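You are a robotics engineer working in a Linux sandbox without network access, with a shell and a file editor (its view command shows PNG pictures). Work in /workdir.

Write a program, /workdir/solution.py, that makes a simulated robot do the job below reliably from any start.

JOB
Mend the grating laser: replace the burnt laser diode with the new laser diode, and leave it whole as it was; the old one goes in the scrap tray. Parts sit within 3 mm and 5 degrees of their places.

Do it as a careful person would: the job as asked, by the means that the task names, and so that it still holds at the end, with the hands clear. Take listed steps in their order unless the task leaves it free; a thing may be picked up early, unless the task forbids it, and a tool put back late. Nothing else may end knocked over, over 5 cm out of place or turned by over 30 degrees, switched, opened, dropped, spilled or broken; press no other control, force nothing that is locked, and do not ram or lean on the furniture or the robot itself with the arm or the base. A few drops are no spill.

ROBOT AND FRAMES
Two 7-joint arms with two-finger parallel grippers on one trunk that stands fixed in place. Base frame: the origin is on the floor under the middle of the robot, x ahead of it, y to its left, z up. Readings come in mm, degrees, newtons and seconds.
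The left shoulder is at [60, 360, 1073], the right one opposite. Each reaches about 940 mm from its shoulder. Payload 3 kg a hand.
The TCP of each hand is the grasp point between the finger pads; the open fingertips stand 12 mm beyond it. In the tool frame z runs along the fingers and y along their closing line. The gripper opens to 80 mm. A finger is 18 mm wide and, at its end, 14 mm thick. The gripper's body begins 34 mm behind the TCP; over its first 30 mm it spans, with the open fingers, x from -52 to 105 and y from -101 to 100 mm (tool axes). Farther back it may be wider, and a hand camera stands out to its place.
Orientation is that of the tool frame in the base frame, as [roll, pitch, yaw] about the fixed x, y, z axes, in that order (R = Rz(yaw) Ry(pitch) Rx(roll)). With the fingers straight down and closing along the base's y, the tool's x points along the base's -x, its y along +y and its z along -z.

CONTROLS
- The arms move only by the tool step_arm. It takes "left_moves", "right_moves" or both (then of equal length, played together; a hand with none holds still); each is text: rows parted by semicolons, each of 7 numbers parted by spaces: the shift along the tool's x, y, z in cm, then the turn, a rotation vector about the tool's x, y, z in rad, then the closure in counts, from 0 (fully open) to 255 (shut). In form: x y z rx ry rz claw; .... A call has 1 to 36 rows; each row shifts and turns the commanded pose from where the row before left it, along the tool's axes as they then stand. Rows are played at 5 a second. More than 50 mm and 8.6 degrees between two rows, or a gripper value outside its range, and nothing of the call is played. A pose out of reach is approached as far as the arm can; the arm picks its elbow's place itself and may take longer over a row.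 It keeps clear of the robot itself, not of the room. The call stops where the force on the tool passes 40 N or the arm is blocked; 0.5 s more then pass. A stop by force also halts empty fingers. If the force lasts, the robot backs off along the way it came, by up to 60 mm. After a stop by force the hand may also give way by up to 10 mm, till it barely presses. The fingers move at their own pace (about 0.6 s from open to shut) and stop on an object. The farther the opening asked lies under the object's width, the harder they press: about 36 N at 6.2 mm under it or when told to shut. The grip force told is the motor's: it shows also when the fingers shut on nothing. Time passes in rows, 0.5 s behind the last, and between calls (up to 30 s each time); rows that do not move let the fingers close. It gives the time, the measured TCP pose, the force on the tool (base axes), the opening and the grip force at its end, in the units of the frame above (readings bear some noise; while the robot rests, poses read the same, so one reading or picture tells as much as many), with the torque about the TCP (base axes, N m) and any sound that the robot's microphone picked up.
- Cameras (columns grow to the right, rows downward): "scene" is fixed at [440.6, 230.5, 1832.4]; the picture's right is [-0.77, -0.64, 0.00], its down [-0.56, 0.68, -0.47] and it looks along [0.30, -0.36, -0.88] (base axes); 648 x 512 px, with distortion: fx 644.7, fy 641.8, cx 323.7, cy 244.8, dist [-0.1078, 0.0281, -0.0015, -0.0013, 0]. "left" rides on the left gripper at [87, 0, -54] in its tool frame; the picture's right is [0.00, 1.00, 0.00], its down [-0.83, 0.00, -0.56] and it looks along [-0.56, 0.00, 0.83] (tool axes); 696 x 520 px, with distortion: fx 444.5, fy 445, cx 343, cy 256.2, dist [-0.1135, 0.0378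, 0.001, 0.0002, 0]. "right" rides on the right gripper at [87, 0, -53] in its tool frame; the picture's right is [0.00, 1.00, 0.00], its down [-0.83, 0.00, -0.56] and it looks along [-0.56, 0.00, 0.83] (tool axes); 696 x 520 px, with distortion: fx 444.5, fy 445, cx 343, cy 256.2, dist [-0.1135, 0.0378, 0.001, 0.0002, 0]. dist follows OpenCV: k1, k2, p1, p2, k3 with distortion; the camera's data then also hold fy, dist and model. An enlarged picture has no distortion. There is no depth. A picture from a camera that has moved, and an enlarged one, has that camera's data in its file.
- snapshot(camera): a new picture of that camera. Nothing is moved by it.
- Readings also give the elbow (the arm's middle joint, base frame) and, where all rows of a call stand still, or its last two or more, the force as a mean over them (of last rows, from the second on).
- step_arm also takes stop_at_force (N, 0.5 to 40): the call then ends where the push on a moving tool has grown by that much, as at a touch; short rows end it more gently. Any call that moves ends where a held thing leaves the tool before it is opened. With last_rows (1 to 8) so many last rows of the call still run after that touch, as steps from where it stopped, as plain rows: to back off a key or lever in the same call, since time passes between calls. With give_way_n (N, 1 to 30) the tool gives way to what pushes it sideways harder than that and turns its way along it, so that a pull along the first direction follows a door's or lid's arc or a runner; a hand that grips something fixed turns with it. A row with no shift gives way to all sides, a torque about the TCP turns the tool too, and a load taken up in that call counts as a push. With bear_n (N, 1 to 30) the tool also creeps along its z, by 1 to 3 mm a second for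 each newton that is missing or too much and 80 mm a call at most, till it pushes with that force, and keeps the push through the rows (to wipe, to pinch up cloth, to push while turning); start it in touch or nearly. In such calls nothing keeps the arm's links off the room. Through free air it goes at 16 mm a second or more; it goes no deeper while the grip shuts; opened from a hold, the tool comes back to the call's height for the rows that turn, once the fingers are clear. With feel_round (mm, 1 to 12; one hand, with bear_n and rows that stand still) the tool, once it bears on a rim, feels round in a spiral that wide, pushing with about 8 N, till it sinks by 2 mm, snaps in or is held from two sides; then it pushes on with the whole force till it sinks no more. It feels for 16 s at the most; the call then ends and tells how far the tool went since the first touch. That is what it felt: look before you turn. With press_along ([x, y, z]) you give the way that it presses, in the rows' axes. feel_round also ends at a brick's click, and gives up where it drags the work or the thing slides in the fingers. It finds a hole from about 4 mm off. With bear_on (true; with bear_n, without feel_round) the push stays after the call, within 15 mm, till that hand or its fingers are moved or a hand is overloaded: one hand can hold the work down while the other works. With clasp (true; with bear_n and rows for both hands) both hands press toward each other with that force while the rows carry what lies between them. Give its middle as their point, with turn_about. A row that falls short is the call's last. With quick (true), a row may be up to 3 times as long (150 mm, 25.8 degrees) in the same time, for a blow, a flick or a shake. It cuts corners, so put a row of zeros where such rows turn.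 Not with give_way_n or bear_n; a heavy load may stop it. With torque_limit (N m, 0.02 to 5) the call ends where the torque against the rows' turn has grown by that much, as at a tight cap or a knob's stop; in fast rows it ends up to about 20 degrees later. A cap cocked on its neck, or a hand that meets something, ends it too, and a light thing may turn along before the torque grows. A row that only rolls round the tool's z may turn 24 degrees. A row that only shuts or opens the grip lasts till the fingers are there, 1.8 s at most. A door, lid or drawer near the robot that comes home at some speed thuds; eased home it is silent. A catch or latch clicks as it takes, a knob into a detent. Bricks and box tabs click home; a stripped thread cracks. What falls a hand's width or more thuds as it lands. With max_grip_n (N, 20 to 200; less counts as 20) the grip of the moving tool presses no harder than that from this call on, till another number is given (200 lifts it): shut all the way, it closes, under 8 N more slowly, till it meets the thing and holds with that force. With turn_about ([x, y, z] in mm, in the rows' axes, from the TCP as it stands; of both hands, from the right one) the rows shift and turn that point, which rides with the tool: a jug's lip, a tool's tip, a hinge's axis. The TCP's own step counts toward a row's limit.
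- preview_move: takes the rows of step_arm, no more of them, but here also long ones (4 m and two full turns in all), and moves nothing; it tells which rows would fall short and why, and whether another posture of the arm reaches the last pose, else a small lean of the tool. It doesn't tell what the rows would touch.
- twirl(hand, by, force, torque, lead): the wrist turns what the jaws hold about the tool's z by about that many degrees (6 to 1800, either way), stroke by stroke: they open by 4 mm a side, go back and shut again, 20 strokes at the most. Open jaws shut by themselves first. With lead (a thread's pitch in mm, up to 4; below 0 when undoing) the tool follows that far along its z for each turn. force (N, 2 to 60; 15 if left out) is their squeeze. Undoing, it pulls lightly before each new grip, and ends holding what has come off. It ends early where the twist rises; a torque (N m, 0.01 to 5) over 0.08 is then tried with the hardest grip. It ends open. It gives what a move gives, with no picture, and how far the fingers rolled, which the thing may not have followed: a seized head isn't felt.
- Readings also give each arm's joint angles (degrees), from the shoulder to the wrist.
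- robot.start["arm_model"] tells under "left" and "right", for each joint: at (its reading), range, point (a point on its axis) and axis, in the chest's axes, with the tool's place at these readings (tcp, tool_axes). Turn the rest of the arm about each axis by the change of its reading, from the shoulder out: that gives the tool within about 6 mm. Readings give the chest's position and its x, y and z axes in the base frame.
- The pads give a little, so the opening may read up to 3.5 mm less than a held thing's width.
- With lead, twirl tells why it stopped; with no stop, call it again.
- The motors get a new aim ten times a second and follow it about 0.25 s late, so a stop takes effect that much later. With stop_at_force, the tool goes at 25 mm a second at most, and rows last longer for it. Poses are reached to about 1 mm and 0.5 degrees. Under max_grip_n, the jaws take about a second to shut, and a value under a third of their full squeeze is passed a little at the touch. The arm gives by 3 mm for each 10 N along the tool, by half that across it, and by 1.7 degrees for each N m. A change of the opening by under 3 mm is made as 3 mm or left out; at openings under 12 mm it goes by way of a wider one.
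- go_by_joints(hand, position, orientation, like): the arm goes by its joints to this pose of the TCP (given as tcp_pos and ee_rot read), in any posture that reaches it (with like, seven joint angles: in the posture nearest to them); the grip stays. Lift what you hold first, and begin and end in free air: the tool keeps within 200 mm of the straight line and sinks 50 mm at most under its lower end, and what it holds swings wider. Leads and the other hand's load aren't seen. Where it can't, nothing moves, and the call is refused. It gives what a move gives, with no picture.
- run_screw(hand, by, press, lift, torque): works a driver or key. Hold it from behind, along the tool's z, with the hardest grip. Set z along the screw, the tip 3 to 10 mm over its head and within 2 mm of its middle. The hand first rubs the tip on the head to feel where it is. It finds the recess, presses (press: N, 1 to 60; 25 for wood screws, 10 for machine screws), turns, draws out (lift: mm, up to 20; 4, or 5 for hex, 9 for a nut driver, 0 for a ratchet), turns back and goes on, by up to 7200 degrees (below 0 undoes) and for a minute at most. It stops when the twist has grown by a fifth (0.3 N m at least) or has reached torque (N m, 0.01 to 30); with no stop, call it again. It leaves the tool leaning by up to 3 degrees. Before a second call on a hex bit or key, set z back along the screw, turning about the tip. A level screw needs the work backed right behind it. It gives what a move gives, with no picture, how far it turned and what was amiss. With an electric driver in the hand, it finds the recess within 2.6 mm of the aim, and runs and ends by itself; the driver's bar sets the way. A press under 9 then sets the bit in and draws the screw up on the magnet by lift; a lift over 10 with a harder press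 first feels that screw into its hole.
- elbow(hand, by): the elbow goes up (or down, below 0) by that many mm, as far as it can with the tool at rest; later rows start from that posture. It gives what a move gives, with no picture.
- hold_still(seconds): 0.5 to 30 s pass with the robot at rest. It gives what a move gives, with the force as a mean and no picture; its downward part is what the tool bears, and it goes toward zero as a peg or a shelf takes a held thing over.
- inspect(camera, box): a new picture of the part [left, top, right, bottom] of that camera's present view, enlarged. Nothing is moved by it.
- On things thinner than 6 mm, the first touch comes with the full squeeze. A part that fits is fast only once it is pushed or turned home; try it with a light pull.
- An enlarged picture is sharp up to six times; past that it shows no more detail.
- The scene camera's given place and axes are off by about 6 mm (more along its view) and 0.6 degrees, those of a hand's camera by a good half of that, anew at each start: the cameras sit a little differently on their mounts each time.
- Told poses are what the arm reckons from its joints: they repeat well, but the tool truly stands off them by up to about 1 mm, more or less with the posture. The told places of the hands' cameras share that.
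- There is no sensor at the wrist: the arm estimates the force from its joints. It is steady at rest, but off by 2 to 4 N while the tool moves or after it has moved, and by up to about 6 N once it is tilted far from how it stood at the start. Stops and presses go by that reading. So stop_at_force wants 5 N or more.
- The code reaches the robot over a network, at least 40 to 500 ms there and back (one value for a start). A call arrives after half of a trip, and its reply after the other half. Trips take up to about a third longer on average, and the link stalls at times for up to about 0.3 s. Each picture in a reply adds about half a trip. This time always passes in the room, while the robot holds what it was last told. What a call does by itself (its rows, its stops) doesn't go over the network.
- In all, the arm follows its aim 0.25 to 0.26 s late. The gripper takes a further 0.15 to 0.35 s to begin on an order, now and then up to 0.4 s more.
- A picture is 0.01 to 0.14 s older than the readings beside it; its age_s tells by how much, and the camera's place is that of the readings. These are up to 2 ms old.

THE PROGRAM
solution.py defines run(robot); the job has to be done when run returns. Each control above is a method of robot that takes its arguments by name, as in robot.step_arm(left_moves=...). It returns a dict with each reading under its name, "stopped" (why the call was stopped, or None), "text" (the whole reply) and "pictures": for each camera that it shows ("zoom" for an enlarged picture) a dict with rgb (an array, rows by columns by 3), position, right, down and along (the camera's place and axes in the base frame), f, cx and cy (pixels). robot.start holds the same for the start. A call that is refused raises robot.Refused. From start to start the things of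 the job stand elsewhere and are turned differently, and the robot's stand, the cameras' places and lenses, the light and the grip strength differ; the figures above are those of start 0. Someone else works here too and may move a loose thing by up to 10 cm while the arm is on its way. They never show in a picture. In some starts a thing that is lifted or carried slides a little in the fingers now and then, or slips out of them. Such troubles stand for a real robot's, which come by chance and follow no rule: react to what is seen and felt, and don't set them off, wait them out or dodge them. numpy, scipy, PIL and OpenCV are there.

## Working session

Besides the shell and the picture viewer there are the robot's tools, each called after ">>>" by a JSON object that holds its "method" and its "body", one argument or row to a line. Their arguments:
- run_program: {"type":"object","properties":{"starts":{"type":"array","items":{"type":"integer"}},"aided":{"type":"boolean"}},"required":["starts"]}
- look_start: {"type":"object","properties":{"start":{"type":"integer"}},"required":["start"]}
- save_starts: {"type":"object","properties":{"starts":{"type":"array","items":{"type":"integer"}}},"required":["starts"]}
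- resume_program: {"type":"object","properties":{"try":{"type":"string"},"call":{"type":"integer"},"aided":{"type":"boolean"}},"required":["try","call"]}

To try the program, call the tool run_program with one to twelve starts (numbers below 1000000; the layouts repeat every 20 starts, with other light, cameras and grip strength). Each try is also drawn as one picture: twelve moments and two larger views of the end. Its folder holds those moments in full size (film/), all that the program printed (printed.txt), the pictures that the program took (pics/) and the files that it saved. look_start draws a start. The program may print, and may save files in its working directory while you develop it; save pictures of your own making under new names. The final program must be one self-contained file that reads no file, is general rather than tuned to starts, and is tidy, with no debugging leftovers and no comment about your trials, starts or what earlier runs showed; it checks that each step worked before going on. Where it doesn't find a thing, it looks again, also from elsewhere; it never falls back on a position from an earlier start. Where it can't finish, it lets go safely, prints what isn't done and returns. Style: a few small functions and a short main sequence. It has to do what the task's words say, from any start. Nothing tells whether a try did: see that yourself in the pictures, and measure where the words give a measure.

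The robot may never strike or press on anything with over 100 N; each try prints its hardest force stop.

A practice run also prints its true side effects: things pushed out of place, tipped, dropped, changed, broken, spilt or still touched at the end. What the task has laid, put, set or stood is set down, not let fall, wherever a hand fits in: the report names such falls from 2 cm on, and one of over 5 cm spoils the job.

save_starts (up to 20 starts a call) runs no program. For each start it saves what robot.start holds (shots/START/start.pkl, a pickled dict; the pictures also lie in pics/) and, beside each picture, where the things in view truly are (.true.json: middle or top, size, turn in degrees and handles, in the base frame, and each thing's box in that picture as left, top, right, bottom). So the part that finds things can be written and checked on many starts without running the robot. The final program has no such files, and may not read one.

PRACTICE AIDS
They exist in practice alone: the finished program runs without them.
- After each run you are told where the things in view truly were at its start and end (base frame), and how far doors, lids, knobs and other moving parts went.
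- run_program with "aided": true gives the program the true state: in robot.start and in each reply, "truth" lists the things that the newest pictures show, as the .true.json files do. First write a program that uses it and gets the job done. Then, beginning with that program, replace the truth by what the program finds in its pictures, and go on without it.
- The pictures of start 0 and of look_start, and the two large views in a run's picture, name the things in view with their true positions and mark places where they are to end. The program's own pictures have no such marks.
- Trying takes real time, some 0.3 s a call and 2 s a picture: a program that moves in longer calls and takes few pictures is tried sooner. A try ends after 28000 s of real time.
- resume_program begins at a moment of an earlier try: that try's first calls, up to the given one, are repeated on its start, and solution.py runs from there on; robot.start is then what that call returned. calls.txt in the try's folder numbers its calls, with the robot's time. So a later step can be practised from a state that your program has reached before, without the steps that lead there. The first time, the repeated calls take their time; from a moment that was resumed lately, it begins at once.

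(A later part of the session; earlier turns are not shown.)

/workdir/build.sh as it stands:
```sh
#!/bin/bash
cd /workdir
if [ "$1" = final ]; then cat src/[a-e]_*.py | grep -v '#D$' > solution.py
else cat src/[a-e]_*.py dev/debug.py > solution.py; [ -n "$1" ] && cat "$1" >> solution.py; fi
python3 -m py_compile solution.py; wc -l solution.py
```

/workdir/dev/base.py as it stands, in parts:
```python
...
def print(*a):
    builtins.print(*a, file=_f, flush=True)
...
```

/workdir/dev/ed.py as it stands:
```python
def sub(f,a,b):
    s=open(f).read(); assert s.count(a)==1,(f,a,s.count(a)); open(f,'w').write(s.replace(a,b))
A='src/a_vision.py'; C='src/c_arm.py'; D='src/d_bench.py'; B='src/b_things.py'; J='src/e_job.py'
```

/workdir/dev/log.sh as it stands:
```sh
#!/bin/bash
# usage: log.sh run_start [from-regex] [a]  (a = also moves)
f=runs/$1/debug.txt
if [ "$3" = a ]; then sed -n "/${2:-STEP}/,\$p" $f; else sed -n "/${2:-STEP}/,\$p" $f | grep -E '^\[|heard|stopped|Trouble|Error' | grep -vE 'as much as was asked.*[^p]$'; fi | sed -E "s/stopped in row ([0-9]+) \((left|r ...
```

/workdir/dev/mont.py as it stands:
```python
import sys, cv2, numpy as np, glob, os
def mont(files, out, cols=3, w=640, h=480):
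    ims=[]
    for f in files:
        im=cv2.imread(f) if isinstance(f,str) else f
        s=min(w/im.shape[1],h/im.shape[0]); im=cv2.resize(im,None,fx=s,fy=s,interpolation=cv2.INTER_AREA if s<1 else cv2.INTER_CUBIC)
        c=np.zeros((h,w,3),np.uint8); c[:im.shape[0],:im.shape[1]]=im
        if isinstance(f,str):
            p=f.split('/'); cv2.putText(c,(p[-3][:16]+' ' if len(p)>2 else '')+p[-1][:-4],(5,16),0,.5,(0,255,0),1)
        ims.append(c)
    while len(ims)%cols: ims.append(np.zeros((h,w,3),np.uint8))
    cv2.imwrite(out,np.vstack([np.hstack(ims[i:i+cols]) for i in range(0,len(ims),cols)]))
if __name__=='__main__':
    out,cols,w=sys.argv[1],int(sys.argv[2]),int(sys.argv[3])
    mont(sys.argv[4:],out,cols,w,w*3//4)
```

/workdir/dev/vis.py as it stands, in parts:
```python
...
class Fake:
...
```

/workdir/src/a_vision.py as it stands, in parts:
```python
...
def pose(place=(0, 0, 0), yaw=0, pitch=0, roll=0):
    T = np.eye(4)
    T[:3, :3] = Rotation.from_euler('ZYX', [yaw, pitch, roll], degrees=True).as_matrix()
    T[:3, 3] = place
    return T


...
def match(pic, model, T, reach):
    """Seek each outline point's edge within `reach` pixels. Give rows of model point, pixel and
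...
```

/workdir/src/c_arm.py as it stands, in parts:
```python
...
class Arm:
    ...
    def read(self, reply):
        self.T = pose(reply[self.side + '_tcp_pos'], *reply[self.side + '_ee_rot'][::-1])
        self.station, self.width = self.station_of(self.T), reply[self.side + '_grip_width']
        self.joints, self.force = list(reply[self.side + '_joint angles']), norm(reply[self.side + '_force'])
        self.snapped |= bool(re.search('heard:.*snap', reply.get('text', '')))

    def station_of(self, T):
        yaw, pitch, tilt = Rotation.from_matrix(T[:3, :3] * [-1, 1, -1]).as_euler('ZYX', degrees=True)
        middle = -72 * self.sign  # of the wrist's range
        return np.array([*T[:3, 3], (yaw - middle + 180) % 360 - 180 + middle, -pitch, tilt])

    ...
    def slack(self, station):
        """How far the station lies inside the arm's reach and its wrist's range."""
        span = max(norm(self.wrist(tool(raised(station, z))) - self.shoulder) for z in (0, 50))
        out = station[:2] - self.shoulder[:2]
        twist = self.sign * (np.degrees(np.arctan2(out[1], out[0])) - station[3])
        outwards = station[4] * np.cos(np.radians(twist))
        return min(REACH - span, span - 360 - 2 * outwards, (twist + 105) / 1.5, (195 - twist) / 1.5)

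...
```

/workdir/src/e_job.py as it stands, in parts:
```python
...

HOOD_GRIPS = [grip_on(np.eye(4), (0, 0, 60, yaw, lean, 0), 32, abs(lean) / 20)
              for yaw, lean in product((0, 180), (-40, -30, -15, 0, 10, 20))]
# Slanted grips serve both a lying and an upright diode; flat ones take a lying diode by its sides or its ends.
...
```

```bash
cd /workdir; export OMP_NUM_THREADS=1 OPENBLAS_NUM_THREADS=1; cat > /tmp/j7.py <<'E'
exec(open('/workdir/dev/vis.py').read())
rb=Fake(0); arms={'l':Arm(rb,'left'),'r':Arm(rb,'right')}
R=[]
for f in glob.glob('/workdir/runs/01[3-8]*/debug.txt'):
    for l in open(f):
        m=re.match(r'\s+<\d+> ([lr]) t \S+ n \d+ \[(.*?)\] \[(.*?)\] F .* J \[(.*?)\]',l)
        if not m: continue
        a=arms[m[1]]; p,r,J=[np.array(m[i].split(),float) for i in (2,3,4)]
        s=a.station_of(pose(p,*r[::-1])); out=s[:2]-a.shoulder[:2]
        tw=a.sign*(np.degrees(np.arctan2(out[1],out[0]))-s[3])
        if abs(J[2])<25 and p[2]<1050: R.append((tw,s[4],J[6],J[2],norm(out)))
R=np.array(R); print(len(R))
x=R[:,1]*np.sin(np.radians(R[:,0]))
A=np.c_[R[:,0],x,np.ones(len(R))]; c=np.linalg.lstsq(A,R[:,2],rcond=None)[0]; e=A@c-R[:,2]; print(c,e.std(),np.percentile(e,[0,1,99,100]))
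print(R[np.argsort(R[:,0])][[0,1,2,10,20,-20,-10,-2,-1]])
E
python3 /tmp/j7.py
```

```text
1051
[-0.93 -0.83 -5.37] 9.959625210398366 [-24.63 -18.81  29.88  32.31]
[[ -37.19   -0.1    45.     23.    771.31]
 [ -37.18   -0.1    45.     23.    771.3 ]
 [ -37.18   -0.1    45.     23.    771.3 ]
 [ -37.18   -0.1    45.     23.    771.3 ]
 [ -37.18   -0.1    45.     23.    771.3 ]
 [ 149.54   -0.4  -140.     24.    745.83]
 [ 157.67   -0.1  -153.     11.    704.74]
 [ 189.63  -26.9  -186.     22.    881.95]
 [ 189.63  -26.9  -186.     22.    881.91]]
```

```bash
cd /workdir; export OMP_NUM_THREADS=1 OPENBLAS_NUM_THREADS=1; python3 - <<'E'
exec(open('dev/ed.py').read())
sub(C,"(twist + 105) / 1.5","(twist + 115) / 1.5")
sub(J,"32, abs(lean) / 20)\n              for yaw, lean in product((0, 180), (-40, -30, -15, 0, 10, 20))]","32, abs(lean) / 20 + 5 * (lean > 20))\n              for yaw, lean in product((0, 180), (-50, -40, -30, -15, 0, 10, 20, 30))]")
E
python3 dev/offplan.py 0 3 9 13 19 14| cut -c1-40; ./build.sh
```

```text
 0 hood l e0.5 y-72 l20 t0 o32 | burnt l
 3 hood r e-2.2 y-77 l-40 t0 o32 | burnt
 9 hood r e5.6 y86 l20 t0 o32 | burnt l 
13 hood l e5.5 y-90 l20 t0 o32 | burnt l
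19 hood l e5.8 y-90 l20 t0 o32 | burnt l
14 hood r e7.2 y122 l-50 t0 o32 | burnt 
1183 solution.py
```

```bash
cd /workdir; python3 dev/mont.py /tmp/m.jpg 2 600 runs/015_start13/shot005.jpg runs/015_start13/shot006.jpg runs/015_start7/shot005.jpg runs/015_start7/shot006.jpg; grep -h "grip hood" runs/01[345]*/debug.txt | cut -c1-130
```

```text
[28] grip hood 0.52 [14.2  0.   0. ] yaw 0.0 z [-0.146, 0.0, 0.989]   ERR [ 0.8  7.9 -4.5] tyaw -90.0 tilt 0 shot008
[32] grip hood 0.54 [ 4.4 -0.  -1. ] yaw -0.0 z [-0.113, -0.001, 0.994]   ERR [ 1.4  7.1 -6.4] tyaw -90.0 tilt 8 shot009
[37] grip hood 0.57 [9.  0.1 4.3] yaw 0.0 z [-0.09, 0.0, 0.996]   ERR [ 1.4 11.8 -3.2] tyaw -90.0 tilt 15 shot010
[25] grip hood 0.80 [0.3 0.6 0.4] yaw 0.3 z [0.0, 0.005, 1.0]   ERR [ 1.9  0.9 -2.1] tyaw -58.0 tilt 0 shot008
[29] grip hood 0.81 [-0.2 -0.   0.2] yaw 0.1 z [-0.0, -0.002, 1.0]   ERR [ 1.9  1.6 -1.3] tyaw -58.0 tilt 0 shot009
[23] grip hood 0.56 [-0.4  0.1  0.9] yaw 0.0 z [0.007, 0.004, 1.0]   ERR [ 2.8 -0.  -2.9] tyaw -99.0 tilt 0 shot007
[27] grip hood 0.59 [-0.1  0.1 -0.1] yaw -0.0 z [0.001, -0.001, 1.0]   ERR [ 2.6 -0.5 -2.1] tyaw -98.0 tilt 0 shot008
[25] grip hood 0.50 [0.4 0.1 0.5] yaw -0.3 z [0.007, -0.003, 1.0]   ERR [ 0.2 -1.1 -2.9] tyaw -145.0 tilt 0 shot009
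[29] grip hood 0.50 [-0.1 -0.2  0.2] yaw -0.1 z [0.002, 0.001, 1.0]   ERR [ 0.3 -1.2 -2.8] tyaw -144.0 tilt 0 shot010
[342] grip hood 0.58 [ 1.8 -0.2  0.2] yaw -0.3 z [0.003, 0.001, 1.0]   ERR [-0.2 -1.8 -2.7] tyaw -145.0 tilt 0 shot148
[29] grip hood 0.46 [-0.5 -0.6  0.1] yaw -0.1 z [-0.002, 0.003, 1.0]   ERR [-0.4  7.9 -2.6] tyaw -79.0 tilt 0 shot013
[33] grip hood 0.40 [ 0.4  0.3 -0. ] yaw 0.2 z [0.001, -0.008, 1.0]   ERR [-0.3  7.5 -2.4] tyaw -78.0 tilt 0 shot014
[29] grip hood 0.59 [1.4 1.3 0.8] yaw 0.1 z [0.008, 0.002, 1.0]   ERR [ 2.8  0.1 -3.2] tyaw -86.0 tilt 0 shot013
[33] grip hood 0.58 [-0.1  0.1  0.2] yaw 0.1 z [0.002, -0.003, 1.0]   ERR [ 3.2  0.2 -3.1] tyaw -87.0 tilt 0 shot014
[285] grip hood 0.45 [14.4  0.6 -0.1] yaw 0.2 z [-0.133, 0.013, 0.991]   ERR [ 2.6 -4.6 -3.5] tyaw -87.0 tilt 0 shot104
[27] grip hood 0.40 [-2.  -0.3  0.8] yaw 0.2 z [-0.012, 0.004, 1.0]   ERR [ 2.  -1.1  0.2] tyaw -90.0 tilt 0 shot006
[31] grip hood 0.45 [-0.2 -0.1  0.1] yaw 0.0 z [0.005, 0.0, 1.0]   ERR [ 1.8 -1.1 -0.4] tyaw -90.0 tilt 1 shot007
[28] grip hood 0.86 [-0.3  0.4  0.1] yaw 0.1 z [-0.002, 0.005, 1.0]   ERR [1.8 0.4 0.1] tyaw -58.0 tilt 0 shot007
[32] grip hood 0.85 [-0.5 -0.2 -0. ] yaw 0.0 z [0.001, -0.002, 1.0]   ERR [1.8 1.2 0.7] tyaw -59.0 tilt 0 shot008
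[201] grip hood 0.90 [ 0.5  0.2 -0.4] yaw 0.1 z [-0.001, 0.005, 1.0]   ERR [2.  0.6 0.5] tyaw -58.0 tilt 0 shot049
[25] grip hood 0.63 [-1.2 -0.4 -0.1] yaw -0.0 z [-0.002, -0.004, 1.0]   ERR [ 2.6 -2.5 -2.1] tyaw -99.0 tilt 0 shot009
[29] grip hood 0.69 [-0.4  0.   0. ] yaw 0.1 z [-0.002, 0.004, 1.0]   ERR [ 1.7 -2.8 -1.5] tyaw -99.0 tilt 1 shot010
[25] grip hood 0.63 [-0.5 -0.5 -0.6] yaw -0.0 z [-0.009, 0.004, 1.0]   ERR [ 1.4 -1.7 -0.5] tyaw -79.0 tilt 0 shot009
[29] grip hood 0.61 [-0.  -0.1  0.2] yaw 0.1 z [-0.001, -0.004, 1.0]   ERR [ 1.3 -1.7 -1.2] tyaw -78.0 tilt 1 shot010
[184] grip hood 0.63 [-1.3 -0.4 -0.6] yaw -0.0 z [-0.003, -0.001, 1.0]   ERR [ 1.6 -1.8 -1. ] tyaw -78.0 tilt 0 shot048
[23] grip hood 0.62 [-0.8 -0.2 -0.2] yaw 0.1 z [0.004, -0.0, 1.0]   ERR [ 0.1 -1.8 -1.7] tyaw -147.0 tilt 0 shot005
[27] grip hood 0.65 [ 0.7 -0.2  0.1] yaw -0.1 z [-0.01, 0.003, 1.0]   ERR [ 0.3 -1.1 -1.2] tyaw -147.0 tilt 0 shot006
[160] grip hood 0.66 [ 0.6  0.1 -0.9] yaw -0.0 z [-0.001, -0.001, 1.0]   ERR [ 0.6 -1.1 -1.3] tyaw -147.0 tilt 1 shot036
[28] grip hood 0.45 [-4.1  0.1  3.2] yaw 0.2 z [0.068, -0.004, 0.998]   ERR [1.9 2.5 1.3] tyaw -90.0 tilt 0 shot005
[32] grip hood 0.47 [ 1.   0.1 -0.1] yaw 0.2 z [-0.004, -0.006, 1.0]   ERR [1.9 1.9 1.4] tyaw -90.0 tilt 3 shot006
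[193] grip hood 0.45 [0.9 0.4 1.2] yaw 0.4 z [0.016, -0.008, 1.0]   ERR [ 1.7 -0.4  0.1] tyaw -90.0 tilt 0 shot048
[215] grip hood 0.69 [ 0.  -0.3  0.1] yaw -0.0 z [-0.001, -0.0, 1.0]   ERR [ 1.   0.9 -1.5] tyaw -89.0 tilt 0 shot052
[238] grip hood 0.66 [-0.6 -0.2  0.1] yaw -0.0 z [0.002, 0.001, 1.0]   ERR [ 1.3  0.9 -1.8] tyaw -89.0 tilt 1 shot056
[261] grip hood 0.68 [-0.3 -0.   0. ] yaw 0.1 z [-0.007, -0.0, 1.0]   ERR [ 0.9  0.8 -0.9] tyaw -90.0 tilt 0 shot060
[284] grip hood 0.67 [ 0.4 -0.4 -0.1] yaw 0.1 z [-0.004, 0.001, 1.0]   ERR [ 1.   0.4 -1.3] tyaw -89.0 tilt 0 shot064
[24] grip hood 0.59 [-0.1  0.6  0.2] yaw 0.1 z [-0.0, 0.003, 1.0]   ERR [ 0.4 -1.5 -1.4] tyaw -86.0 tilt 0 shot005
[28] grip hood 0.59 [-0.   0.1 -0.1] yaw 0.2 z [-0.001, 0.001, 1.0]   ERR [ 0.9 -1.7 -0.6] tyaw -86.0 tilt 0 shot006
[159] grip hood 0.64 [ 0.6  0.5 -0.2] yaw 0.2 z [0.0, 0.01, 1.0]   ERR [ 0.9 -0.6 -0.9] tyaw -86.0 tilt 0 shot035
[23] grip hood 0.65 [-1.  -0.3 -0. ] yaw -0.1 z [-0.008, -0.003, 1.0]   ERR [ 2.5 -3.  -2. ] tyaw -99.0 tilt 0 shot005
[27] grip hood 0.69 [ 0.2 -0.4 -0.1] yaw -0.1 z [0.002, 0.006, 1.0]   ERR [ 2.2 -3.  -1.9] tyaw -99.0 tilt 0 shot006
[165] grip hood 0.65 [-1.1 -0.6 -0.6] yaw 0.3 z [-0.005, 0.0, 1.0]   ERR [ 2.3 -3.1 -2.1] tyaw -98.0 tilt 0 shot038
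[23] grip hood 0.60 [0.3 0.1 0.1] yaw -0.0 z [0.007, -0.005, 1.0]   ERR [-1.3 -1.7 -1.5] tyaw -145.0 tilt 0 shot005
[27] grip hood 0.62 [-0.1 -0.1  0.2] yaw -0.2 z [0.0, 0.0, 1.0]   ERR [-0.9 -1.7 -1.4] tyaw -145.0 tilt 0 shot006
[174] grip hood 0.64 [-0.  -0.2 -0.4] yaw -0.2 z [0.009, 0.001, 1.0]   ERR [-0.  -2.1 -1.3] tyaw -145.0 tilt 0 shot048
[27] grip hood 0.58 [ 0.  -1.6 -0.7] yaw 0.1 z [-0.0, -0.002, 1.0]   ERR [ 2.5 -0.6 -2.3] tyaw -86.0 tilt 0 shot009
[31] grip hood 0.65 [0.3 0.1 0.1] yaw 0.0 z [-0.0, 0.001, 1.0]   ERR [ 2.8 -0.6 -1.1] tyaw -87.0 tilt 0 shot010
```

View /tmp/m.jpg

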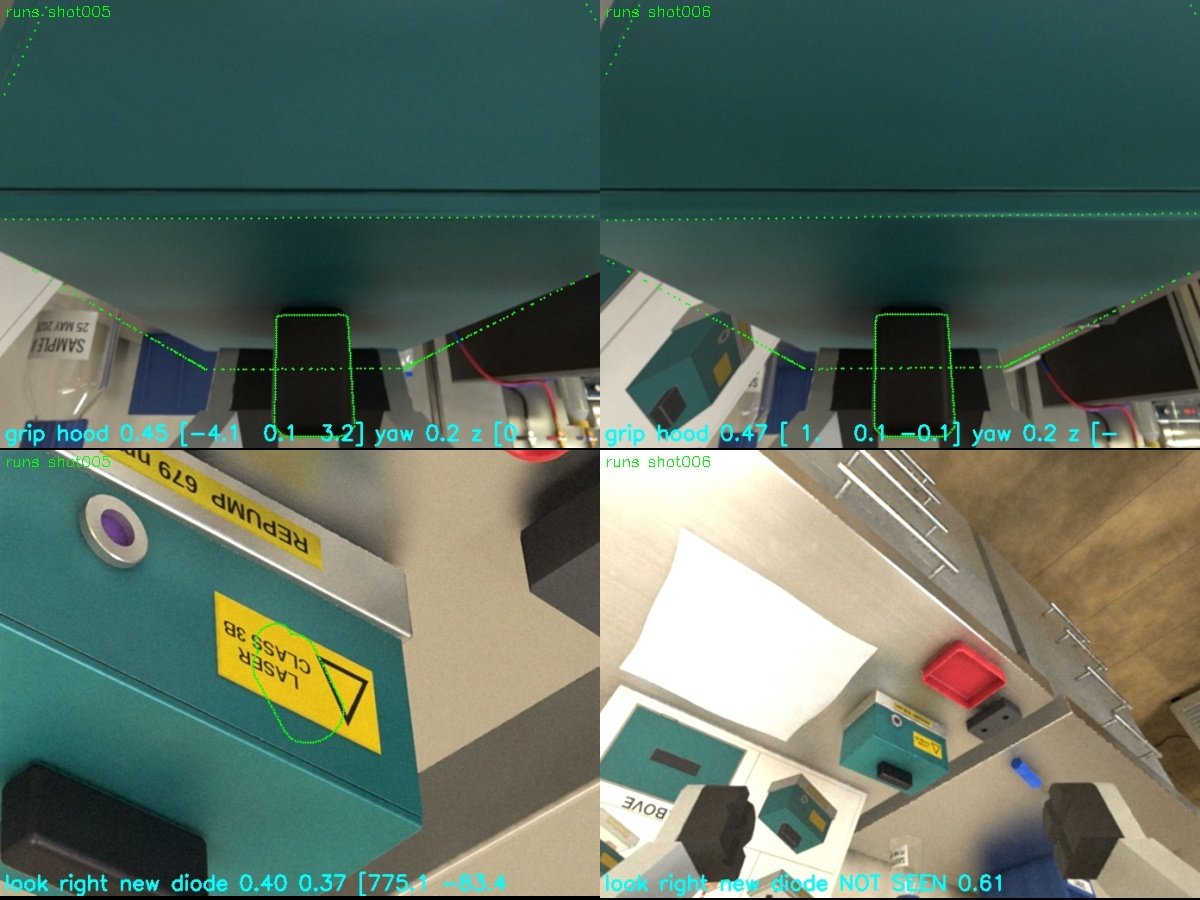

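>>> {"method": "run_program", "body": {
  "starts": [13,18,7,3],
  "aided": true
}}

```text
start 13: the program ran to its end; ended at 411 s after 251 calls; force stops 0; side effects: none; picture: runs/019_start13/film.png
truly, at the start (base frame, mm): grating laser middle [761.0, 71.0, 895.0], turned -90.0 degrees; laser hood middle [760.0, 71.0, 932.0], turned -90.0 degrees; new laser diode middle [615.0, 124.0, 878.0], turned -37.0 degrees; ecdl scrap top [635.0, 49.0, 874.0], turned -174.0 degrees; scrap tray middle [635.0, 49.0, 881.0], turned -174.0 degrees; ball driver middle [647.0, 363.0, 881.0], turned 80.0 degrees; white lint-free cloth middle [732.0, -148.0, 871.0], its own corners [[615.0, -279.0, 874.0], [854.0, -267.0, 871.0], [844.0, -25.0, 871.0], [605.0, -37.0, 871.0]], 100% lying open; diode holder middle [583.0, 151.0, 879.0], turned -70.0 degrees; top tool cabinet drawer middle [732.0, -90.0, 744.0], slid to 0.0 (shut 0.0, open 445.0)
truly, at the end (base frame, mm): grating laser middle [761.0, 71.0, 895.0], turned -90.0 degrees; laser hood middle [760.0, 71.0, 932.0], turned -90.0 degrees; new laser diode middle [761.0, 101.0, 924.0], turned 150.0 degrees; burnt laser diode middle [636.0, 50.0, 882.0], turned -24.0 degrees; ecdl scrap top [635.0, 49.0, 874.0], turned -174.0 degrees; ball driver middle [647.0, 363.0, 881.0], turned 80.0 degrees; white lint-free cloth middle [731.0, -148.0, 871.0], its own corners [[615.0, -277.0, 874.0], [853.0, -266.0, 871.0], [842.0, -25.0, 871.0], [604.0, -40.0, 871.0]], 100% lying open; scrap tray middle [635.0, 49.0, 881.0], turned -174.0 degrees
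truly, parts that move: top tool cabinet drawer slides from 0 (shut) to 445 (open) mm: 0 at the start, 0 to 0 on the way, 0 at the end; second tool cabinet drawer slides from 0 (shut) to 445 (open) mm: 0 at the start, 0 to 0 on the way, 0 at the end; third tool cabinet drawer slides from 0 (shut) to 445 (open) mm: 0 at the start, 0 to 0 on the way, 0 at the end
fit_new_diode: the fingers missed the new diode
fit_new_diode: the fingers missed the new diode
fit_new_diode: the new diode is out of reach
The laser is mended.

start 18: the program ran to its end; ended at 162 s after 83 calls; force stops 0; side effects: none; picture: runs/019_start18/film.png
truly, at the start (base frame, mm): grating laser middle [795.0, -117.0, 895.0], turned -144.0 degrees; laser hood middle [794.0, -116.0, 932.0], turned -144.0 degrees; new laser diode middle [641.0, -77.0, 878.0], turned 119.0 degrees; ecdl scrap top [640.0, -163.0, 874.0], turned 84.0 degrees; ball driver middle [697.0, 163.0, 881.0], turned 80.0 degrees; diode holder middle [640.0, -32.0, 879.0], turned -90.0 degrees; scrap tray middle [640.0, -163.0, 881.0], turned 84.0 degrees; cap middle [1020.0, 150.0, 999.0], turned 0.0 degrees; lab bottle middle [1020.0, 150.0, 938.0], turned 0.0 degrees; white lint-free cloth middle [782.0, -348.0, 871.0], its own corners [[665.0, -479.0, 874.0], [904.0, -467.0, 871.0], [894.0, -225.0, 871.0], [655.0, -237.0, 871.0]], 100% lying open
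truly, at the end (base frame, mm): grating laser middle [795.0, -117.0, 895.0], turned -144.0 degrees; laser hood middle [810.0, -366.0, 909.0], turned -144.0 degrees; new laser diode middle [641.0, -77.0, 878.0], turned 119.0 degrees; burnt laser diode middle [820.0, -100.0, 924.0], turned -144.0 degrees; ecdl scrap top [640.0, -163.0, 874.0], turned 84.0 degrees; scrap tray middle [640.0, -163.0, 881.0], turned 84.0 degrees; white lint-free cloth middle [782.0, -348.0, 870.0], its own corners [[665.0, -479.0, 874.0], [904.0, -467.0, 871.0], [894.0, -225.0, 871.0], [655.0, -237.0, 871.0]], 100% lying open
truly, parts that move: top tool cabinet drawer slides from 0 (shut) to 445 (open) mm: 0 at the start, 0 to 0 on the way, 0 at the end; second tool cabinet drawer slides from 0 (shut) to 445 (open) mm: 0 at the start, 0 to 0 on the way, 0 at the end
scrap_burnt_diode: the burnt diode is out of reach
scrap_burnt_diode: the burnt diode is out of reach
scrap_burnt_diode: the burnt diode is out of reach
scrap_burnt_diode: the burnt diode is out of reach
scrap_burnt_diode: the burnt diode is out of reach
scrap_burnt_diode: the burnt diode is out of reach
Not done: putting the burnt diode in the scrap tray, fitting the new diode, putting the hood back

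start 7: the program ran to its end; ended at 379 s after 193 calls; force stops 0; side effects: none; picture: runs/019_start7/film.png
truly, at the start (base frame, mm): grating laser middle [799.0, -126.0, 895.0], turned -86.0 degrees; laser hood middle [797.0, -126.0, 932.0], turned -86.0 degrees; new laser diode middle [892.0, -66.0, 878.0], turned 29.0 degrees; ecdl scrap top [660.0, -131.0, 874.0], turned 92.0 degrees; scrap tray middle [660.0, -131.0, 881.0], turned 92.0 degrees; ball driver middle [747.0, 163.0, 881.0], turned 80.0 degrees; white lint-free cloth middle [832.0, -348.0, 871.0], its own corners [[715.0, -479.0, 874.0], [954.0, -467.0, 871.0], [944.0, -225.0, 871.0], [705.0, -237.0, 871.0]], 100% lying open; diode holder middle [690.0, -32.0, 879.0], turned -90.0 degrees
truly, at the end (base frame, mm): grating laser middle [798.0, -126.0, 895.0], turned -86.0 degrees; laser hood middle [797.0, -126.0, 932.0], turned -86.0 degrees; new laser diode middle [797.0, -96.0, 924.0], turned 14.0 degrees; burnt laser diode middle [665.0, -132.0, 882.0], turned 99.0 degrees; ecdl scrap top [660.0, -131.0, 874.0], turned 92.0 degrees; scrap tray middle [660.0, -131.0, 881.0], turned 92.0 degrees; white lint-free cloth middle [832.0, -348.0, 871.0], its own corners [[715.0, -479.0, 874.0], [954.0, -467.0, 871.0], [944.0, -225.0, 871.0], [705.0, -237.0, 871.0]], 100% lying open
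truly, parts that move: top tool cabinet drawer slides from 0 (shut) to 445 (open) mm: 0 at the start, 0 to 0 on the way, 0 at the end; second tool cabinet drawer slides from 0 (shut) to 445 (open) mm: 0 at the start, 0 to 0 on the way, 0 at the end; third tool cabinet drawer slides from 0 (shut) to 445 (open) mm: 0 at the start, 0 to 0 on the way, 0 at the end
fit_new_diode: the new diode left the fingers
The laser is mended.

start 3: the program ran to its end; ended at 313 s after 166 calls; force stops 0; side effects: none; picture: runs/019_start3/film.png
truly, at the start (base frame, mm): grating laser middle [777.0, 24.0, 895.0], turned -77.0 degrees; laser hood middle [775.0, 23.0, 932.0], turned -77.0 degrees; new laser diode middle [577.0, 81.0, 878.0], turned -61.0 degrees; ecdl scrap top [641.0, 15.0, 874.0], turned -90.0 degrees; scrap tray middle [641.0, 15.0, 881.0], turned -90.0 degrees; ball driver middle [697.0, 313.0, 881.0], turned 80.0 degrees; white lint-free cloth middle [782.0, -198.0, 871.0], its own corners [[665.0, -329.0, 874.0], [904.0, -317.0, 871.0], [894.0, -75.0, 871.0], [655.0, -87.0, 871.0]], 100% lying open; diode holder middle [640.0, 118.0, 879.0], turned -90.0 degrees; top tool cabinet drawer middle [782.0, -140.0, 744.0], slid to 0.0 (shut 0.0, open 445.0); laser leaflet middle [1017.0, -179.0, 1003.0], turned -91.0 degrees
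truly, at the end (base frame, mm): grating laser middle [776.0, 24.0, 895.0], turned -76.0 degrees; laser hood middle [775.0, 24.0, 932.0], turned -77.0 degrees; new laser diode middle [769.0, 52.0, 924.0], turned 50.0 degrees; burnt laser diode middle [645.0, 15.0, 882.0], turned -84.0 degrees; ecdl scrap top [641.0, 15.0, 874.0], turned -90.0 degrees; scrap tray middle [641.0, 15.0, 881.0], turned -90.0 degrees; white lint-free cloth middle [782.0, -198.0, 871.0], its own corners [[665.0, -329.0, 874.0], [904.0, -317.0, 871.0], [894.0, -75.0, 871.0], [655.0, -87.0, 871.0]], 100% lying open; ball driver middle [697.0, 313.0, 881.0], turned 80.0 degrees
truly, parts that move: top tool cabinet drawer slides from 0 (shut) to 445 (open) mm: 0 at the start, 0 to 0 on the way, 0 at the end; second tool cabinet drawer slides from 0 (shut) to 445 (open) mm: 0 at the start, 0 to 0 on the way, 0 at the end
open_laser: the hood left the fingers
The laser is mended.
```

```bash
cd /workdir; dev/log.sh 019_start18 'STEP scrap' | head -30; echo; dev/log.sh 019_start3 'STEP open' a | head -32
```

```text
[35] STEP scrap_burnt_diode 0 
[37] look right scrap tray 0.90 0.88 [644.5 -159.6 867.7] yaw 84.1 ERR [4.5 3.4 -2.3] ty 84.0 s08
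[37] in socket burnt diode [0. 0. 0.] 
[39] look right laser 0.87 0.70 [799.3 -116.3 871.2] yaw -144.7 ERR [4.3 0.7 1.2] ty -144.0 s09
[41] look right burnt diode 0.62 0.72 [823.4 -99.3 930.5] yaw -144.4 ERR [3.4 0.7 1.5] ty -144.0 s10
[42] look right laser 0.90 0.72 [799.5 -116. 870.9] yaw -144.7 ERR [4.5 1. 0.9] ty -144.0 s11
[42] in socket burnt diode [0.9 0.1 0.9] 
[43] way burnt diode right -10.2 [824.1 -106.6 935.5 95.6 44. -0. ] 25 64 
[46] look right burnt diode 0.70 0.62 [820.7 -100.1 928.4] yaw -144.5 ERR [0.7 -0.1 -0.6] ty -144.0 s12
[47] look right laser 0.59 0.65 [796. -116.2 868.7] yaw -144.6 ERR [1. 0.8 -1.3] ty -144.0 s13
[47] TROUBLE the burnt diode is out of reach 
[48] STEP scrap_burnt_diode 1 
[50] look right scrap tray 0.95 0.93 [645.1 -159.3 866.9] yaw 84.1 ERR [5.1 3.7 -3.1] ty 84.0 s14
[50] in socket burnt diode [0.5 1.1 1. ] 
[52] look right laser 0.89 0.72 [800.9 -115.1 869.4] yaw -144.6 ERR [5.9 1.9 -0.6] ty -144.0 s15
[54] look right burnt diode 0.57 0.72 [821.7 -101.2 932.2] yaw -144.3 ERR [1.7 -1.2 3.2] ty -144.0 s16
[55] look right laser 0.87 0.73 [800.7 -115.4 869.7] yaw -144.7 ERR [5.7 1.6 -0.3] ty -144.0 s17
[55] in socket burnt diode [4.7 0.6 3.8] 
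[55] TROUBLE the burnt diode is out of reach 
[55] STEP scrap_burnt_diode 2 
[57] look right scrap tray 0.92 0.91 [645.4 -159. 866.5] yaw 84.1 ERR [5.4 4. -3.5] ty 84.0 s18
[57] in socket burnt diode [4.7 0.6 3.8] 
[59] look right laser 0.87 0.74 [800.5 -115.6 869.9] yaw -144.7 ERR [5.5 1.4 -0.1] ty -144.0 s19
[61] look right burnt diode 0.60 0.72 [822. -101. 932.] yaw -144.1 ERR [2. -1. 3.] ty -144.0 s20
[62] look right laser 0.87 0.73 [800.3 -115.7 870.2] yaw -144.7 ERR [5.3 1.3 0.2] ty -144.0 s21
[62] in socket burnt diode [3.8 0.5 3.1] 
[62] TROUBLE the burnt diode is out of reach 
[62] STEP scrap_burnt_diode 3 
[64] look right scrap tray 0.98 0.92 [645.3 -159. 866.4] yaw 84.2 ERR [5.3 4. -3.6] ty 84.0 s22
[64] in socket burnt diode [3.8 0.5 3.1] 

[13] STEP open_laser 0 
[15] way hood right -2.0 [774.5 21.1 967.1 -76.5 -40.2 0.2] 32 7 
 <16> l t 24.2 n 14 [509.9 539.8 1183. ] [179.7 0.3 149.9] F [0.9 0.9 -0.7] w 80.0 J [-4 -15 -15 118 -4 76 -49] 
 <17> r t 30.1 n 26 [774.6 20. 1026.1] [-179.9 -40.2 103.4] F [0.2 -2.7 3.1] w 80.0 J [17 55 6 47 37 76 88] 
[18] look right hood 0.97 0.97 [773.7 25.1 895.8] yaw -76.9 z [0.006, -0.0, 1.0] ERR [-1. 2.1 2.3] ty -77.0 s04
[20] way hood right 1.0 [774.2 25. 970.7 -77.2 -40.1 -0.5] 32 7 
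 <21> r t 33.0 n 1 [774.3 20.2 1026.3] [-179.9 -40.2 102.9] F [2. -3.2 2.8] w 32.0 J [17 55 6 48 37 75 88] 
 <22> r t 34.5 n 4 [773.8 25.4 994.9] [-179.6 -40. 103. ] F [1.4 -1. 1.6] w 32.0 J [17 57 6 49 37 73 87] 
 <23> r t 37.2 n 10 [774.4 24.5 970.6] [-179.6 -40. 103. ] F [1.2 -1.5 2.1] w 32.0 J [17 58 6 50 37 71 85] sf7 
 <24> r t 38.5 n 1 [775.3 24.7 970.6] [-179.8 -40. 103.1] F [1.5 0.9 2.7] w 14.0 J [17 58 6 50 37 71 85] 
[24] take hood short -0.1 width 14.0 
[25] grip hood 0.85 [0.2 -1.2 -0.2] yaw 0.1 z [0.004, -0.01, 1.0] ERR [-0.4 1.6 1.1] ty -77.0 s05
 <26> r t 41.5 n 7 [774.6 24.5 982.4] [-179.5 -40. 103. ] F [0.7 -0.7 0.1] w 14.0 J [17 57 6 49 37 72 86] 
 <27> r t 43.1 n 7 [774.5 24.3 1024.3] [-179.6 -39.9 103. ] F [0.6 -0.3 2.2] w 0.0 J [17 56 6 46 36 76 89] stopped in row 5 (right hand): the held thing left the tool; th
[27] TROUBLE the hood left the fingers 
 <28> r t 44.5 n 3 [774.4 24.4 1039.3] [-179.6 -40. 103. ] F [-1.2 -1.1 2.9] w 0.0 J [17 56 6 43 36 78 90] 
 <29> r t 50.4 n 26 [514.8 -208.4 1198.7] [-179.9 7.9 -138. ] F [1.3 0.1 2.7] w 80.0 J [17 -19 0 122 3 70 -26] 
[29] STEP open_laser 1 
[30] look right hood NOT SEEN 0.36 s06
[31] look right hood 0.62 0.50 [767.4 19.9 895.7] yaw -75.6 z [-0.011, -0.011, 1.0] ERR [1. -1.5 -0.8] ty -76.0 tilt 5 s07
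[33] way hood right -1.0 [766.6 19.1 970.6 -75.1 -30.4 0.9] 32 10 
 <34> r t 59.0 n 25 [766.6 19. 1030.5] [179.1 -30.7 105. ] F [1.3 -0.7 3.3] w 80.0 J [19 53 4 48 28 76 91] 
[35] look right hood 0.74 0.73 [763.5 23.2 898.1] yaw -76.3 z [0.003, 0.001, 1.0] ERR [-2.4 2.3 1.6] ty -76.0 tilt 5 s08
[36] PREVIEW left hand would fall short: row 27 (row 27: the arm would meet the other arm; short by 28.0 mm and 0.0 degrees; no clear posture reaches the last pose from h
[37] way hood right 1.6 [763.7 23.3 973. -76.4 -30. -0.2] 32 9 
 <38> r t 61.9 n 1 [766.5 19. 1030.5] [179.1 -30.7 105. ] F [1.3 -0.6 3.2] w 31.6 J [19 53 4 48 28 76 91] 
 <39> r t 63.4 n 4 [764. 23.7 997.1] [-179.9 -29.8 103.7] F [1.6 -0.3 2.4] w 31.6 J [20 53 4 52 28 72 91] 
 <40> r t 66.2 n 10 [763.7 23.6 973. ] [-179.9 -29.9 103.7] F [0.1 -0.3 2.9] w 31.6 J [20 54 4 54 28 70 90] sf7 
 <41> r t 67.5 n 1 [764.8 23.6 974.5] [179.5 -29.9 103.8] F [2.3 -0.6 4.6] w 14.0 J [20 54 4 55 28 69 89] 
[41] take hood short -0.0 width 14.0 
[42] grip hood 0.64 [0.1 0.1 1.3] yaw -0.2 z [0.005, -0.018, 1.0] ERR [-1.4 2.1 0.9] ty -77.0 tilt 3 s09
 <43> r t 70.5 n 7 [763.4 23.5 984. ] [-179.7 -30. 103.4] F [0.3 -1.5 -3.3] w 13.6 J [20 54 4 53 28 71 90] 
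```

```bash
cd /workdir; W=150 dev/log.sh 019_start13 'STEP fit' | grep -vE 'look (left|right) (laser|scrap|diode holder)|in socket' | head -90
```

```text
[90] STEP fit_new_diode 0 
[97] look right new diode 0.65 1.00 [612.8 123. 877.8] yaw -126.6 z [-0.597, -0.802, 0.0] ERR [0.7 3. -0.2] ty -37.0 tilt 90 s21
[103] look left new diode 0.99 1.00 [611.6 121.2 878.1] yaw -126.8 z [-0.599, -0.801, 0.0] ERR [-0.4 1.2 0.1] ty -37.0 tilt 90 s24
[106] way new diode left -6.2 [604.4 111.6 882.6 53.2 -0. 0. ] 25 99 
[109] look left new diode 0.96 1.00 [610.9 120.9 878. ] yaw -126.8 z [-0.599, -0.801, 0.0] ERR [-1.1 0.9 -0. ] ty -37.0 tilt 90 s27
[111] way new diode left -4.2 [603.7 111.3 882.5 53.2 -0. 0. ] 25 101 
[114] take new diode short 17.3 width 25.6 
[116] TROUBLE the fingers missed the new diode 
[119] STEP fit_new_diode 1 
[124] look right new diode 0.65 1.00 [612.5 122.6 878.1] yaw -126.6 z [-0.596, -0.803, 0.0] ERR [0.5 2.6 0.1] ty -37.0 tilt 90 s31
[130] look left new diode 0.97 1.00 [611.4 121.2 878.3] yaw -126.8 z [-0.6, -0.8, 0.0] ERR [-0.6 1.2 0.3] ty -37.0 tilt 90 s34
[134] way new diode left -6.4 [604.2 111.5 884.7 53.2 15. 0. ] 25 136 
[137] look left new diode 0.95 1.00 [610.8 120.5 878. ] yaw -126.7 z [-0.598, -0.801, 0.0] ERR [-1.3 0.5 0. ] ty -37.0 tilt 90 s37
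[139] way new diode left -4.1 [603.6 110.9 884.4 53.3 15. 0. ] 25 131 
[142] take new diode short 13.6 width 24.8 
[144] TROUBLE the fingers missed the new diode 
[147] STEP fit_new_diode 2 
[152] look right new diode 0.68 1.00 [612.4 122.5 877.8] yaw -126.6 z [-0.596, -0.803, 0.0] ERR [0.4 2.5 -0.2] ty -37.0 tilt 90 s41
[158] look left new diode 0.99 0.96 [611.3 121. 878.2] yaw -126.9 z [-0.601, -0.799, 0.0] ERR [-0.7 1. 0.2] ty -37.0 tilt 90 s44
[160] TROUBLE the new diode is out of reach 
[161] STEP fit_new_diode 3 
[166] look right new diode 0.65 0.98 [611.4 121. 879.7] yaw -126.5 z [-0.595, -0.804, 0.0] ERR [-0.6 1. 1.7] ty -37.0 tilt 90 s48
[172] look left new diode 0.96 0.92 [611.1 121.3 878.7] yaw -126.9 z [-0.6, -0.8, 0.0] ERR [-0.9 1.3 0.7] ty -37.0 tilt 90 s51
[178] way new diode left -1.7 [608.5 114.8 885.1 68.1 15. 0. ] 25 244 
[181] look left new diode 0.96 0.94 [610.8 120.7 877.6] yaw -126.9 z [-0.601, -0.8, 0.0] ERR [-1.2 0.7 -0.4] ty -37.0 tilt 90 s54
[183] way new diode left 0.2 [606.4 109.6 882.1 68.1 -0. 0. ] 25 234 
[187] take new diode short -0.2 width 14.6 
[188] carry new diode 4.5 [639.8 -126.8 883.3 -24. -0. 0. ] 
[191] grip new diode 0.81 [0. -0.1 -2.8] yaw 0.0 z [0.014, -0.004, 1.0] ERR [0.7 0. -0.7] ty -114.0 tilt 90 s57
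[193] lay new diode short -0.5 
[196] PREVIEW right hand would fall short: row 18, 19, 20, 21, 22, 23, 24, 25 (row 18: the arm would meet the other arm; short by 10.0 mm and 3.0 degr
[196] way new diode right 7.1 [646.1 -129.6 885.9 155.9 -39.8 -0.1] 25 12 
[202] look right new diode 0.97 0.94 [649.8 -129.7 878.1] yaw 155.1 z [-0.907, 0.421, 0.0] ERR [-0.7 1.2 0.1] ty -115.0 tilt 90 s58
[203] way new diode right 10.5 [645.2 -127.6 885.6 155.1 -40. 0. ] 25 12 
[207] take new diode short 0.8 width 15.0 
[208] carry new diode 12.1 [754.9 105. 933. -5.8 50. -0. ] 
[211] grip new diode 0.83 [-1.1 -0.8 -0.6] yaw 0.0 z [0.002, -0.001, 1.0] ERR [-0.9 -0.6 1. ] ty 150.0 s59
[215] sink new diode short 6.8 [-0.3 0.1 6.8 0.2 0.1 -0.2] 
 <217> r t 356.0 n 8 [753.6 102. 934.7] [179.3 51.2 173.9] F [-5.6 -4.4 25.7] w 15.0 J [71 62 -50 80 0 17 61] {'bear_n': 27} heard: snap
[217] pushed True [0.2 -0. 0.1 -0.6 1.1 0.8] 
[222] look right new diode 0.70 0.67 [760.6 100.6 928.9] yaw -6.5 ERR [-0.4 -0.4 -0.1] ty 150.0 tilt 1 s61
[223] STEP close_laser 0 
[228] look right hood 0.84 0.66 [747.4 -137. 868.5] yaw -90.0 z [0.001, -0.003, 1.0] ERR [2.5 0.9 -2. ] ty -90.0 s63
[232] way hood right -0.9 [747.5 -137.2 943.4 89.9 30.2 0.1] 32 17 
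[234] look right hood 0.90 0.90 [746. -137.9 869.3] yaw -89.9 z [0.0, 0.005, 1.0] ERR [1.1 0.3 -1.2] ty -90.0 s65
[236] way hood right 1.8 [746.1 -137.5 944.2 90.1 29.7 0. ] 32 17 
[240] take hood short -0.0 width 14.0 
[241] carry hood 8.5 [761.8 70.5 968.3 90.5 30. 0. ] 
[243] grip hood 0.39 [1.3 0.2 0.6] yaw 0.1 z [0.012, -0.008, 1.0] ERR [1.4 -0.8 -0.4] ty -89.0 tilt 1 s66
[245] sink hood short 0.2 [-0.5 -0.7 0.2 -0.2 0.2 -0.1] 
[248] look right hood 0.85 0.86 [761.2 72.4 893.2] yaw -89.7 z [0.0, 0.003, 1.0] ERR [1.3 1.5 -0.3] ty -90.0 s67
[248] closed [-1.1 -0.5 -0.2] yaw -0.2 z [-0.003, 0.001, 1.0] 
[248] STEP regroup 0 
```

```bash
cd /workdir; W=150 dev/log.sh 019_start13 'STEP' | grep -E 'holder' | head -20; W=150 dev/log.sh 019_start7 'STEP fit' | grep -vE 'look (left|right) (laser|scrap|diode holder)|in socket' | head -50
```

```text
[11] look right diode holder 0.87 0.81 [582.7 152.2 871.2] yaw 109.7 ERR [-0.3 1.2 1.2] ty -70.0 s02
[98] look right diode holder 0.91 0.79 [582.7 151.5 871.8] yaw 109.8 ERR [-0.3 0.5 1.8] ty -70.0 s22
[104] look left diode holder 0.97 0.90 [582.7 152.1 869.5] yaw 109.5 ERR [-0.3 1.1 -0.5] ty -70.0 s25
[110] look left diode holder 0.85 0.85 [581.8 151.3 870.3] yaw 109.7 ERR [-1.2 0.3 0.3] ty -70.0 s28
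[125] look right diode holder 0.92 0.83 [582. 153.2 871.1] yaw 109.5 ERR [0. 1.2 1.1] ty -71.0 s32
[131] look left diode holder 0.86 0.90 [581.6 152.8 869.5] yaw 109.2 ERR [-0.4 0.8 -0.5] ty -71.0 s35
[138] look left diode holder 0.78 0.86 [580.8 151.9 870.1] yaw 109.5 ERR [-1.2 -0.1 0.1] ty -71.0 s38
[153] look right diode holder 0.97 0.85 [578.7 155.8 870.8] yaw 108.7 ERR [-0.3 0.8 0.8] ty -72.0 s42
[159] look left diode holder 0.95 0.90 [578.3 155.4 869.5] yaw 108.4 ERR [-0.7 0.4 -0.5] ty -72.0 s45
[167] look right diode holder 0.95 0.85 [578.7 156.1 870.9] yaw 108.7 ERR [-0.3 1.1 0.9] ty -72.0 s49
[173] look left diode holder 0.98 0.83 [578.3 155.6 869.7] yaw 108.4 ERR [-0.7 0.6 -0.3] ty -72.0 s52
[182] look left diode holder 0.71 0.83 [577.6 154.3 870.1] yaw 108.7 ERR [-1.4 -0.7 0.1] ty -72.0 s55
[85] STEP fit_new_diode 0 
[93] look right new diode 0.50 0.86 [894.5 -69.8 879.6] yaw -60.8 z [0.488, -0.873, 0.0] ERR [0. 0.6 1.6] ty 29.0 tilt 90 s24
[97] look right new diode 1.00 0.99 [893.1 -69.9 878.8] yaw -60.9 z [0.486, -0.874, 0.0] ERR [-1.3 0.5 0.8] ty 29.0 tilt 90 s25
[98] way new diode right -4.6 [890.7 -65.5 886.1 209.1 -27. 0. ] 44 2 
[101] look right new diode 0.99 0.87 [895.6 -66.9 879.1] yaw -61.0 z [0.484, -0.875, 0.0] ERR [1.2 3.5 1.1] ty 29.0 tilt 90 s26
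[102] way new diode right -3.1 [893.2 -62.5 886.4 209. -27. 0. ] 44 2 
[106] take new diode short -0.4 width 34.4 
[107] carry new diode 10.7 [656.4 -283.4 886.1 30. -27. -0. ] 
[110] grip new diode 0.93 [0.7 -2. 0.3] yaw 0.0 z [0.001, -0.001, 1.0] ERR [-0.6 0.9 0.9] ty -151.0 tilt 90 s27
[112] lay new diode short -0.4 
[115] way new diode right 6.5 [651.4 -273.5 886.1 120.3 -39.9 0.1] 25 13 
[119] look right new diode 0.96 0.94 [656.7 -276.9 878.9] yaw 120.6 z [-0.509, 0.861, 0.0] ERR [1.2 1.8 0.9] ty -150.0 tilt 90 s28
[120] way new diode right 8.4 [654.1 -272.6 886.4 120.6 -40. 0. ] 25 13 
[124] take new diode short -0.1 width 15.2 
[125] carry new diode 9.9 [796.3 -85.9 931.1 -61.9 50. 0. ] 
 <126> r t 253.0 n 36 [675.1 -244.7 917.3] [179.9 -26.6 -86.6] F [-2.6 1.4 -1.7] w 0.0 J [20 28 -4 104 -29 58 -59] stopped in row 7 (right hand): the 
[126] TROUBLE the new diode left the fingers 
[128] STEP fit_new_diode 1 
[131] look right new diode NOT SEEN 0.47 s30
[132] look right new diode 0.42 0.31 [819.7 -58.9 877.9] yaw 60.3 z [0.495, 0.869, 0.0] ERR [106.2 205.8 -1.1] ty 180.0 tilt 90 s31
[133] look right new diode 0.42 0.32 [783.2 -96. 908.4] yaw -127.3 z [-0.606, -0.796, -0.0] ERR [75.2 176.9 29.4] ty 180.0 tilt 90 s32
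[134] look right new diode 0.35 0.31 [783.9 -95.2 907.6] yaw -126.3 z [-0.591, -0.806, -0.0] ERR [75.9 177.8 28.6] ty 180.0 tilt 90 s33
[134] look right new diode NOT SEEN 0.61 s34
[136] look left new diode NOT SEEN 0.47 s35
[137] look left new diode 0.55 1.00 [708.5 -263.9 878.9] yaw 89.5 z [0.009, 1.0, 0.0] ERR [-2.5 0.1 -0.1] ty 180.0 tilt 90 s36
[138] way new diode right 3.9 [708.6 -258.9 886.4 89.5 -40. 0. ] 25 2 
[142] look right new diode 0.96 0.92 [712.2 -262.6 879.1] yaw 90.0 z [-0.0, 1.0, 0.0] ERR [1.2 1.4 0.1] ty 180.0 tilt 90 s37
[143] way new diode right 6.4 [712.2 -257.6 886.6 90. -40. 0. ] 25 1 
[147] take new diode short 0.1 width 15.2 
[148] carry new diode 9.8 [796.8 -85.4 931.1 -62. 50. 0. ] 
[151] grip new diode 0.78 [0.2 0.3 -1.1] yaw -0.0 z [0.009, 0.0, 1.0] ERR [-0.5 2.5 -0.7] ty 14.0 s38
[155] sink new diode short 5.9 [0.2 0.2 5.9 0.2 -0.1 -0.1] 
 <157> r t 314.6 n 8 [792.1 -87.1 930.2] [179.6 51.4 117.2] F [-2.7 -2.2 23. ] w 15.2 J [52 64 -40 59 -17 68 101] {'bear_n': 27} heard: snap
[157] pushed True [0.6 0.3 -3. -0.7 0.9 0.4] 
[162] look right new diode 0.70 0.65 [795.6 -93.4 927.2] yaw -62.3 ERR [-1.4 2.6 -1.8] ty 14.0 s40
[163] STEP close_laser 0 
[168] look right hood 0.94 0.69 [814. -334.2 871.4] yaw 93.8 z [-0.002, -0.0, 1.0] ERR [1.9 -0.2 0.9] ty -87.0 s42
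[174] way hood right 9.3 [813.8 -334.2 945.8 93.9 20. -0.1] 32 16 
[176] look right hood 0.86 0.86 [816. -334.1 868.6] yaw 93.5 z [-0.007, 0.004, 1.0] ERR [3.7 0.1 -1.9] ty -87.0 s44
[178] way hood right 10.6 [815.5 -333.8 943. 93.6 19.8 -0.4] 32 16 
[182] take hood short -0.6 width 14.0 
[183] carry hood 13.3 [799.7 -126.6 966.2 93.7 20. 0. ] 
[185] grip hood 0.66 [-0.6 -1. -0. ] yaw 0.1 z [-0.006, -0.0, 1.0] ERR [2.6 -0.3 -1.5] ty -87.0 s45
[187] sink hood short 0.1 [-0.1 -0.4 0.1 0.1 0.1 -0.3] 
[190] look right hood 0.87 0.86 [800.4 -125.7 892. ] yaw 93.7 z [-0.006, -0.0, 1.0] ERR [3.2 0.3 -1.5] ty -86.0 s46
[190] closed [0.8 -0.8 0.1] yaw -0.0 z [0.0, 0.006, 1.0] 
[190] STEP regroup 0 
```

```bash
cd /workdir; r=runs/019_start13; python3 dev/mont.py /tmp/m.jpg 3 500 $r/shot024.jpg $r/shot025.jpg $r/shot027.jpg $r/shot028.jpg $r/shot054.jpg $r/shot055.jpg
```

```text
(no output)
```

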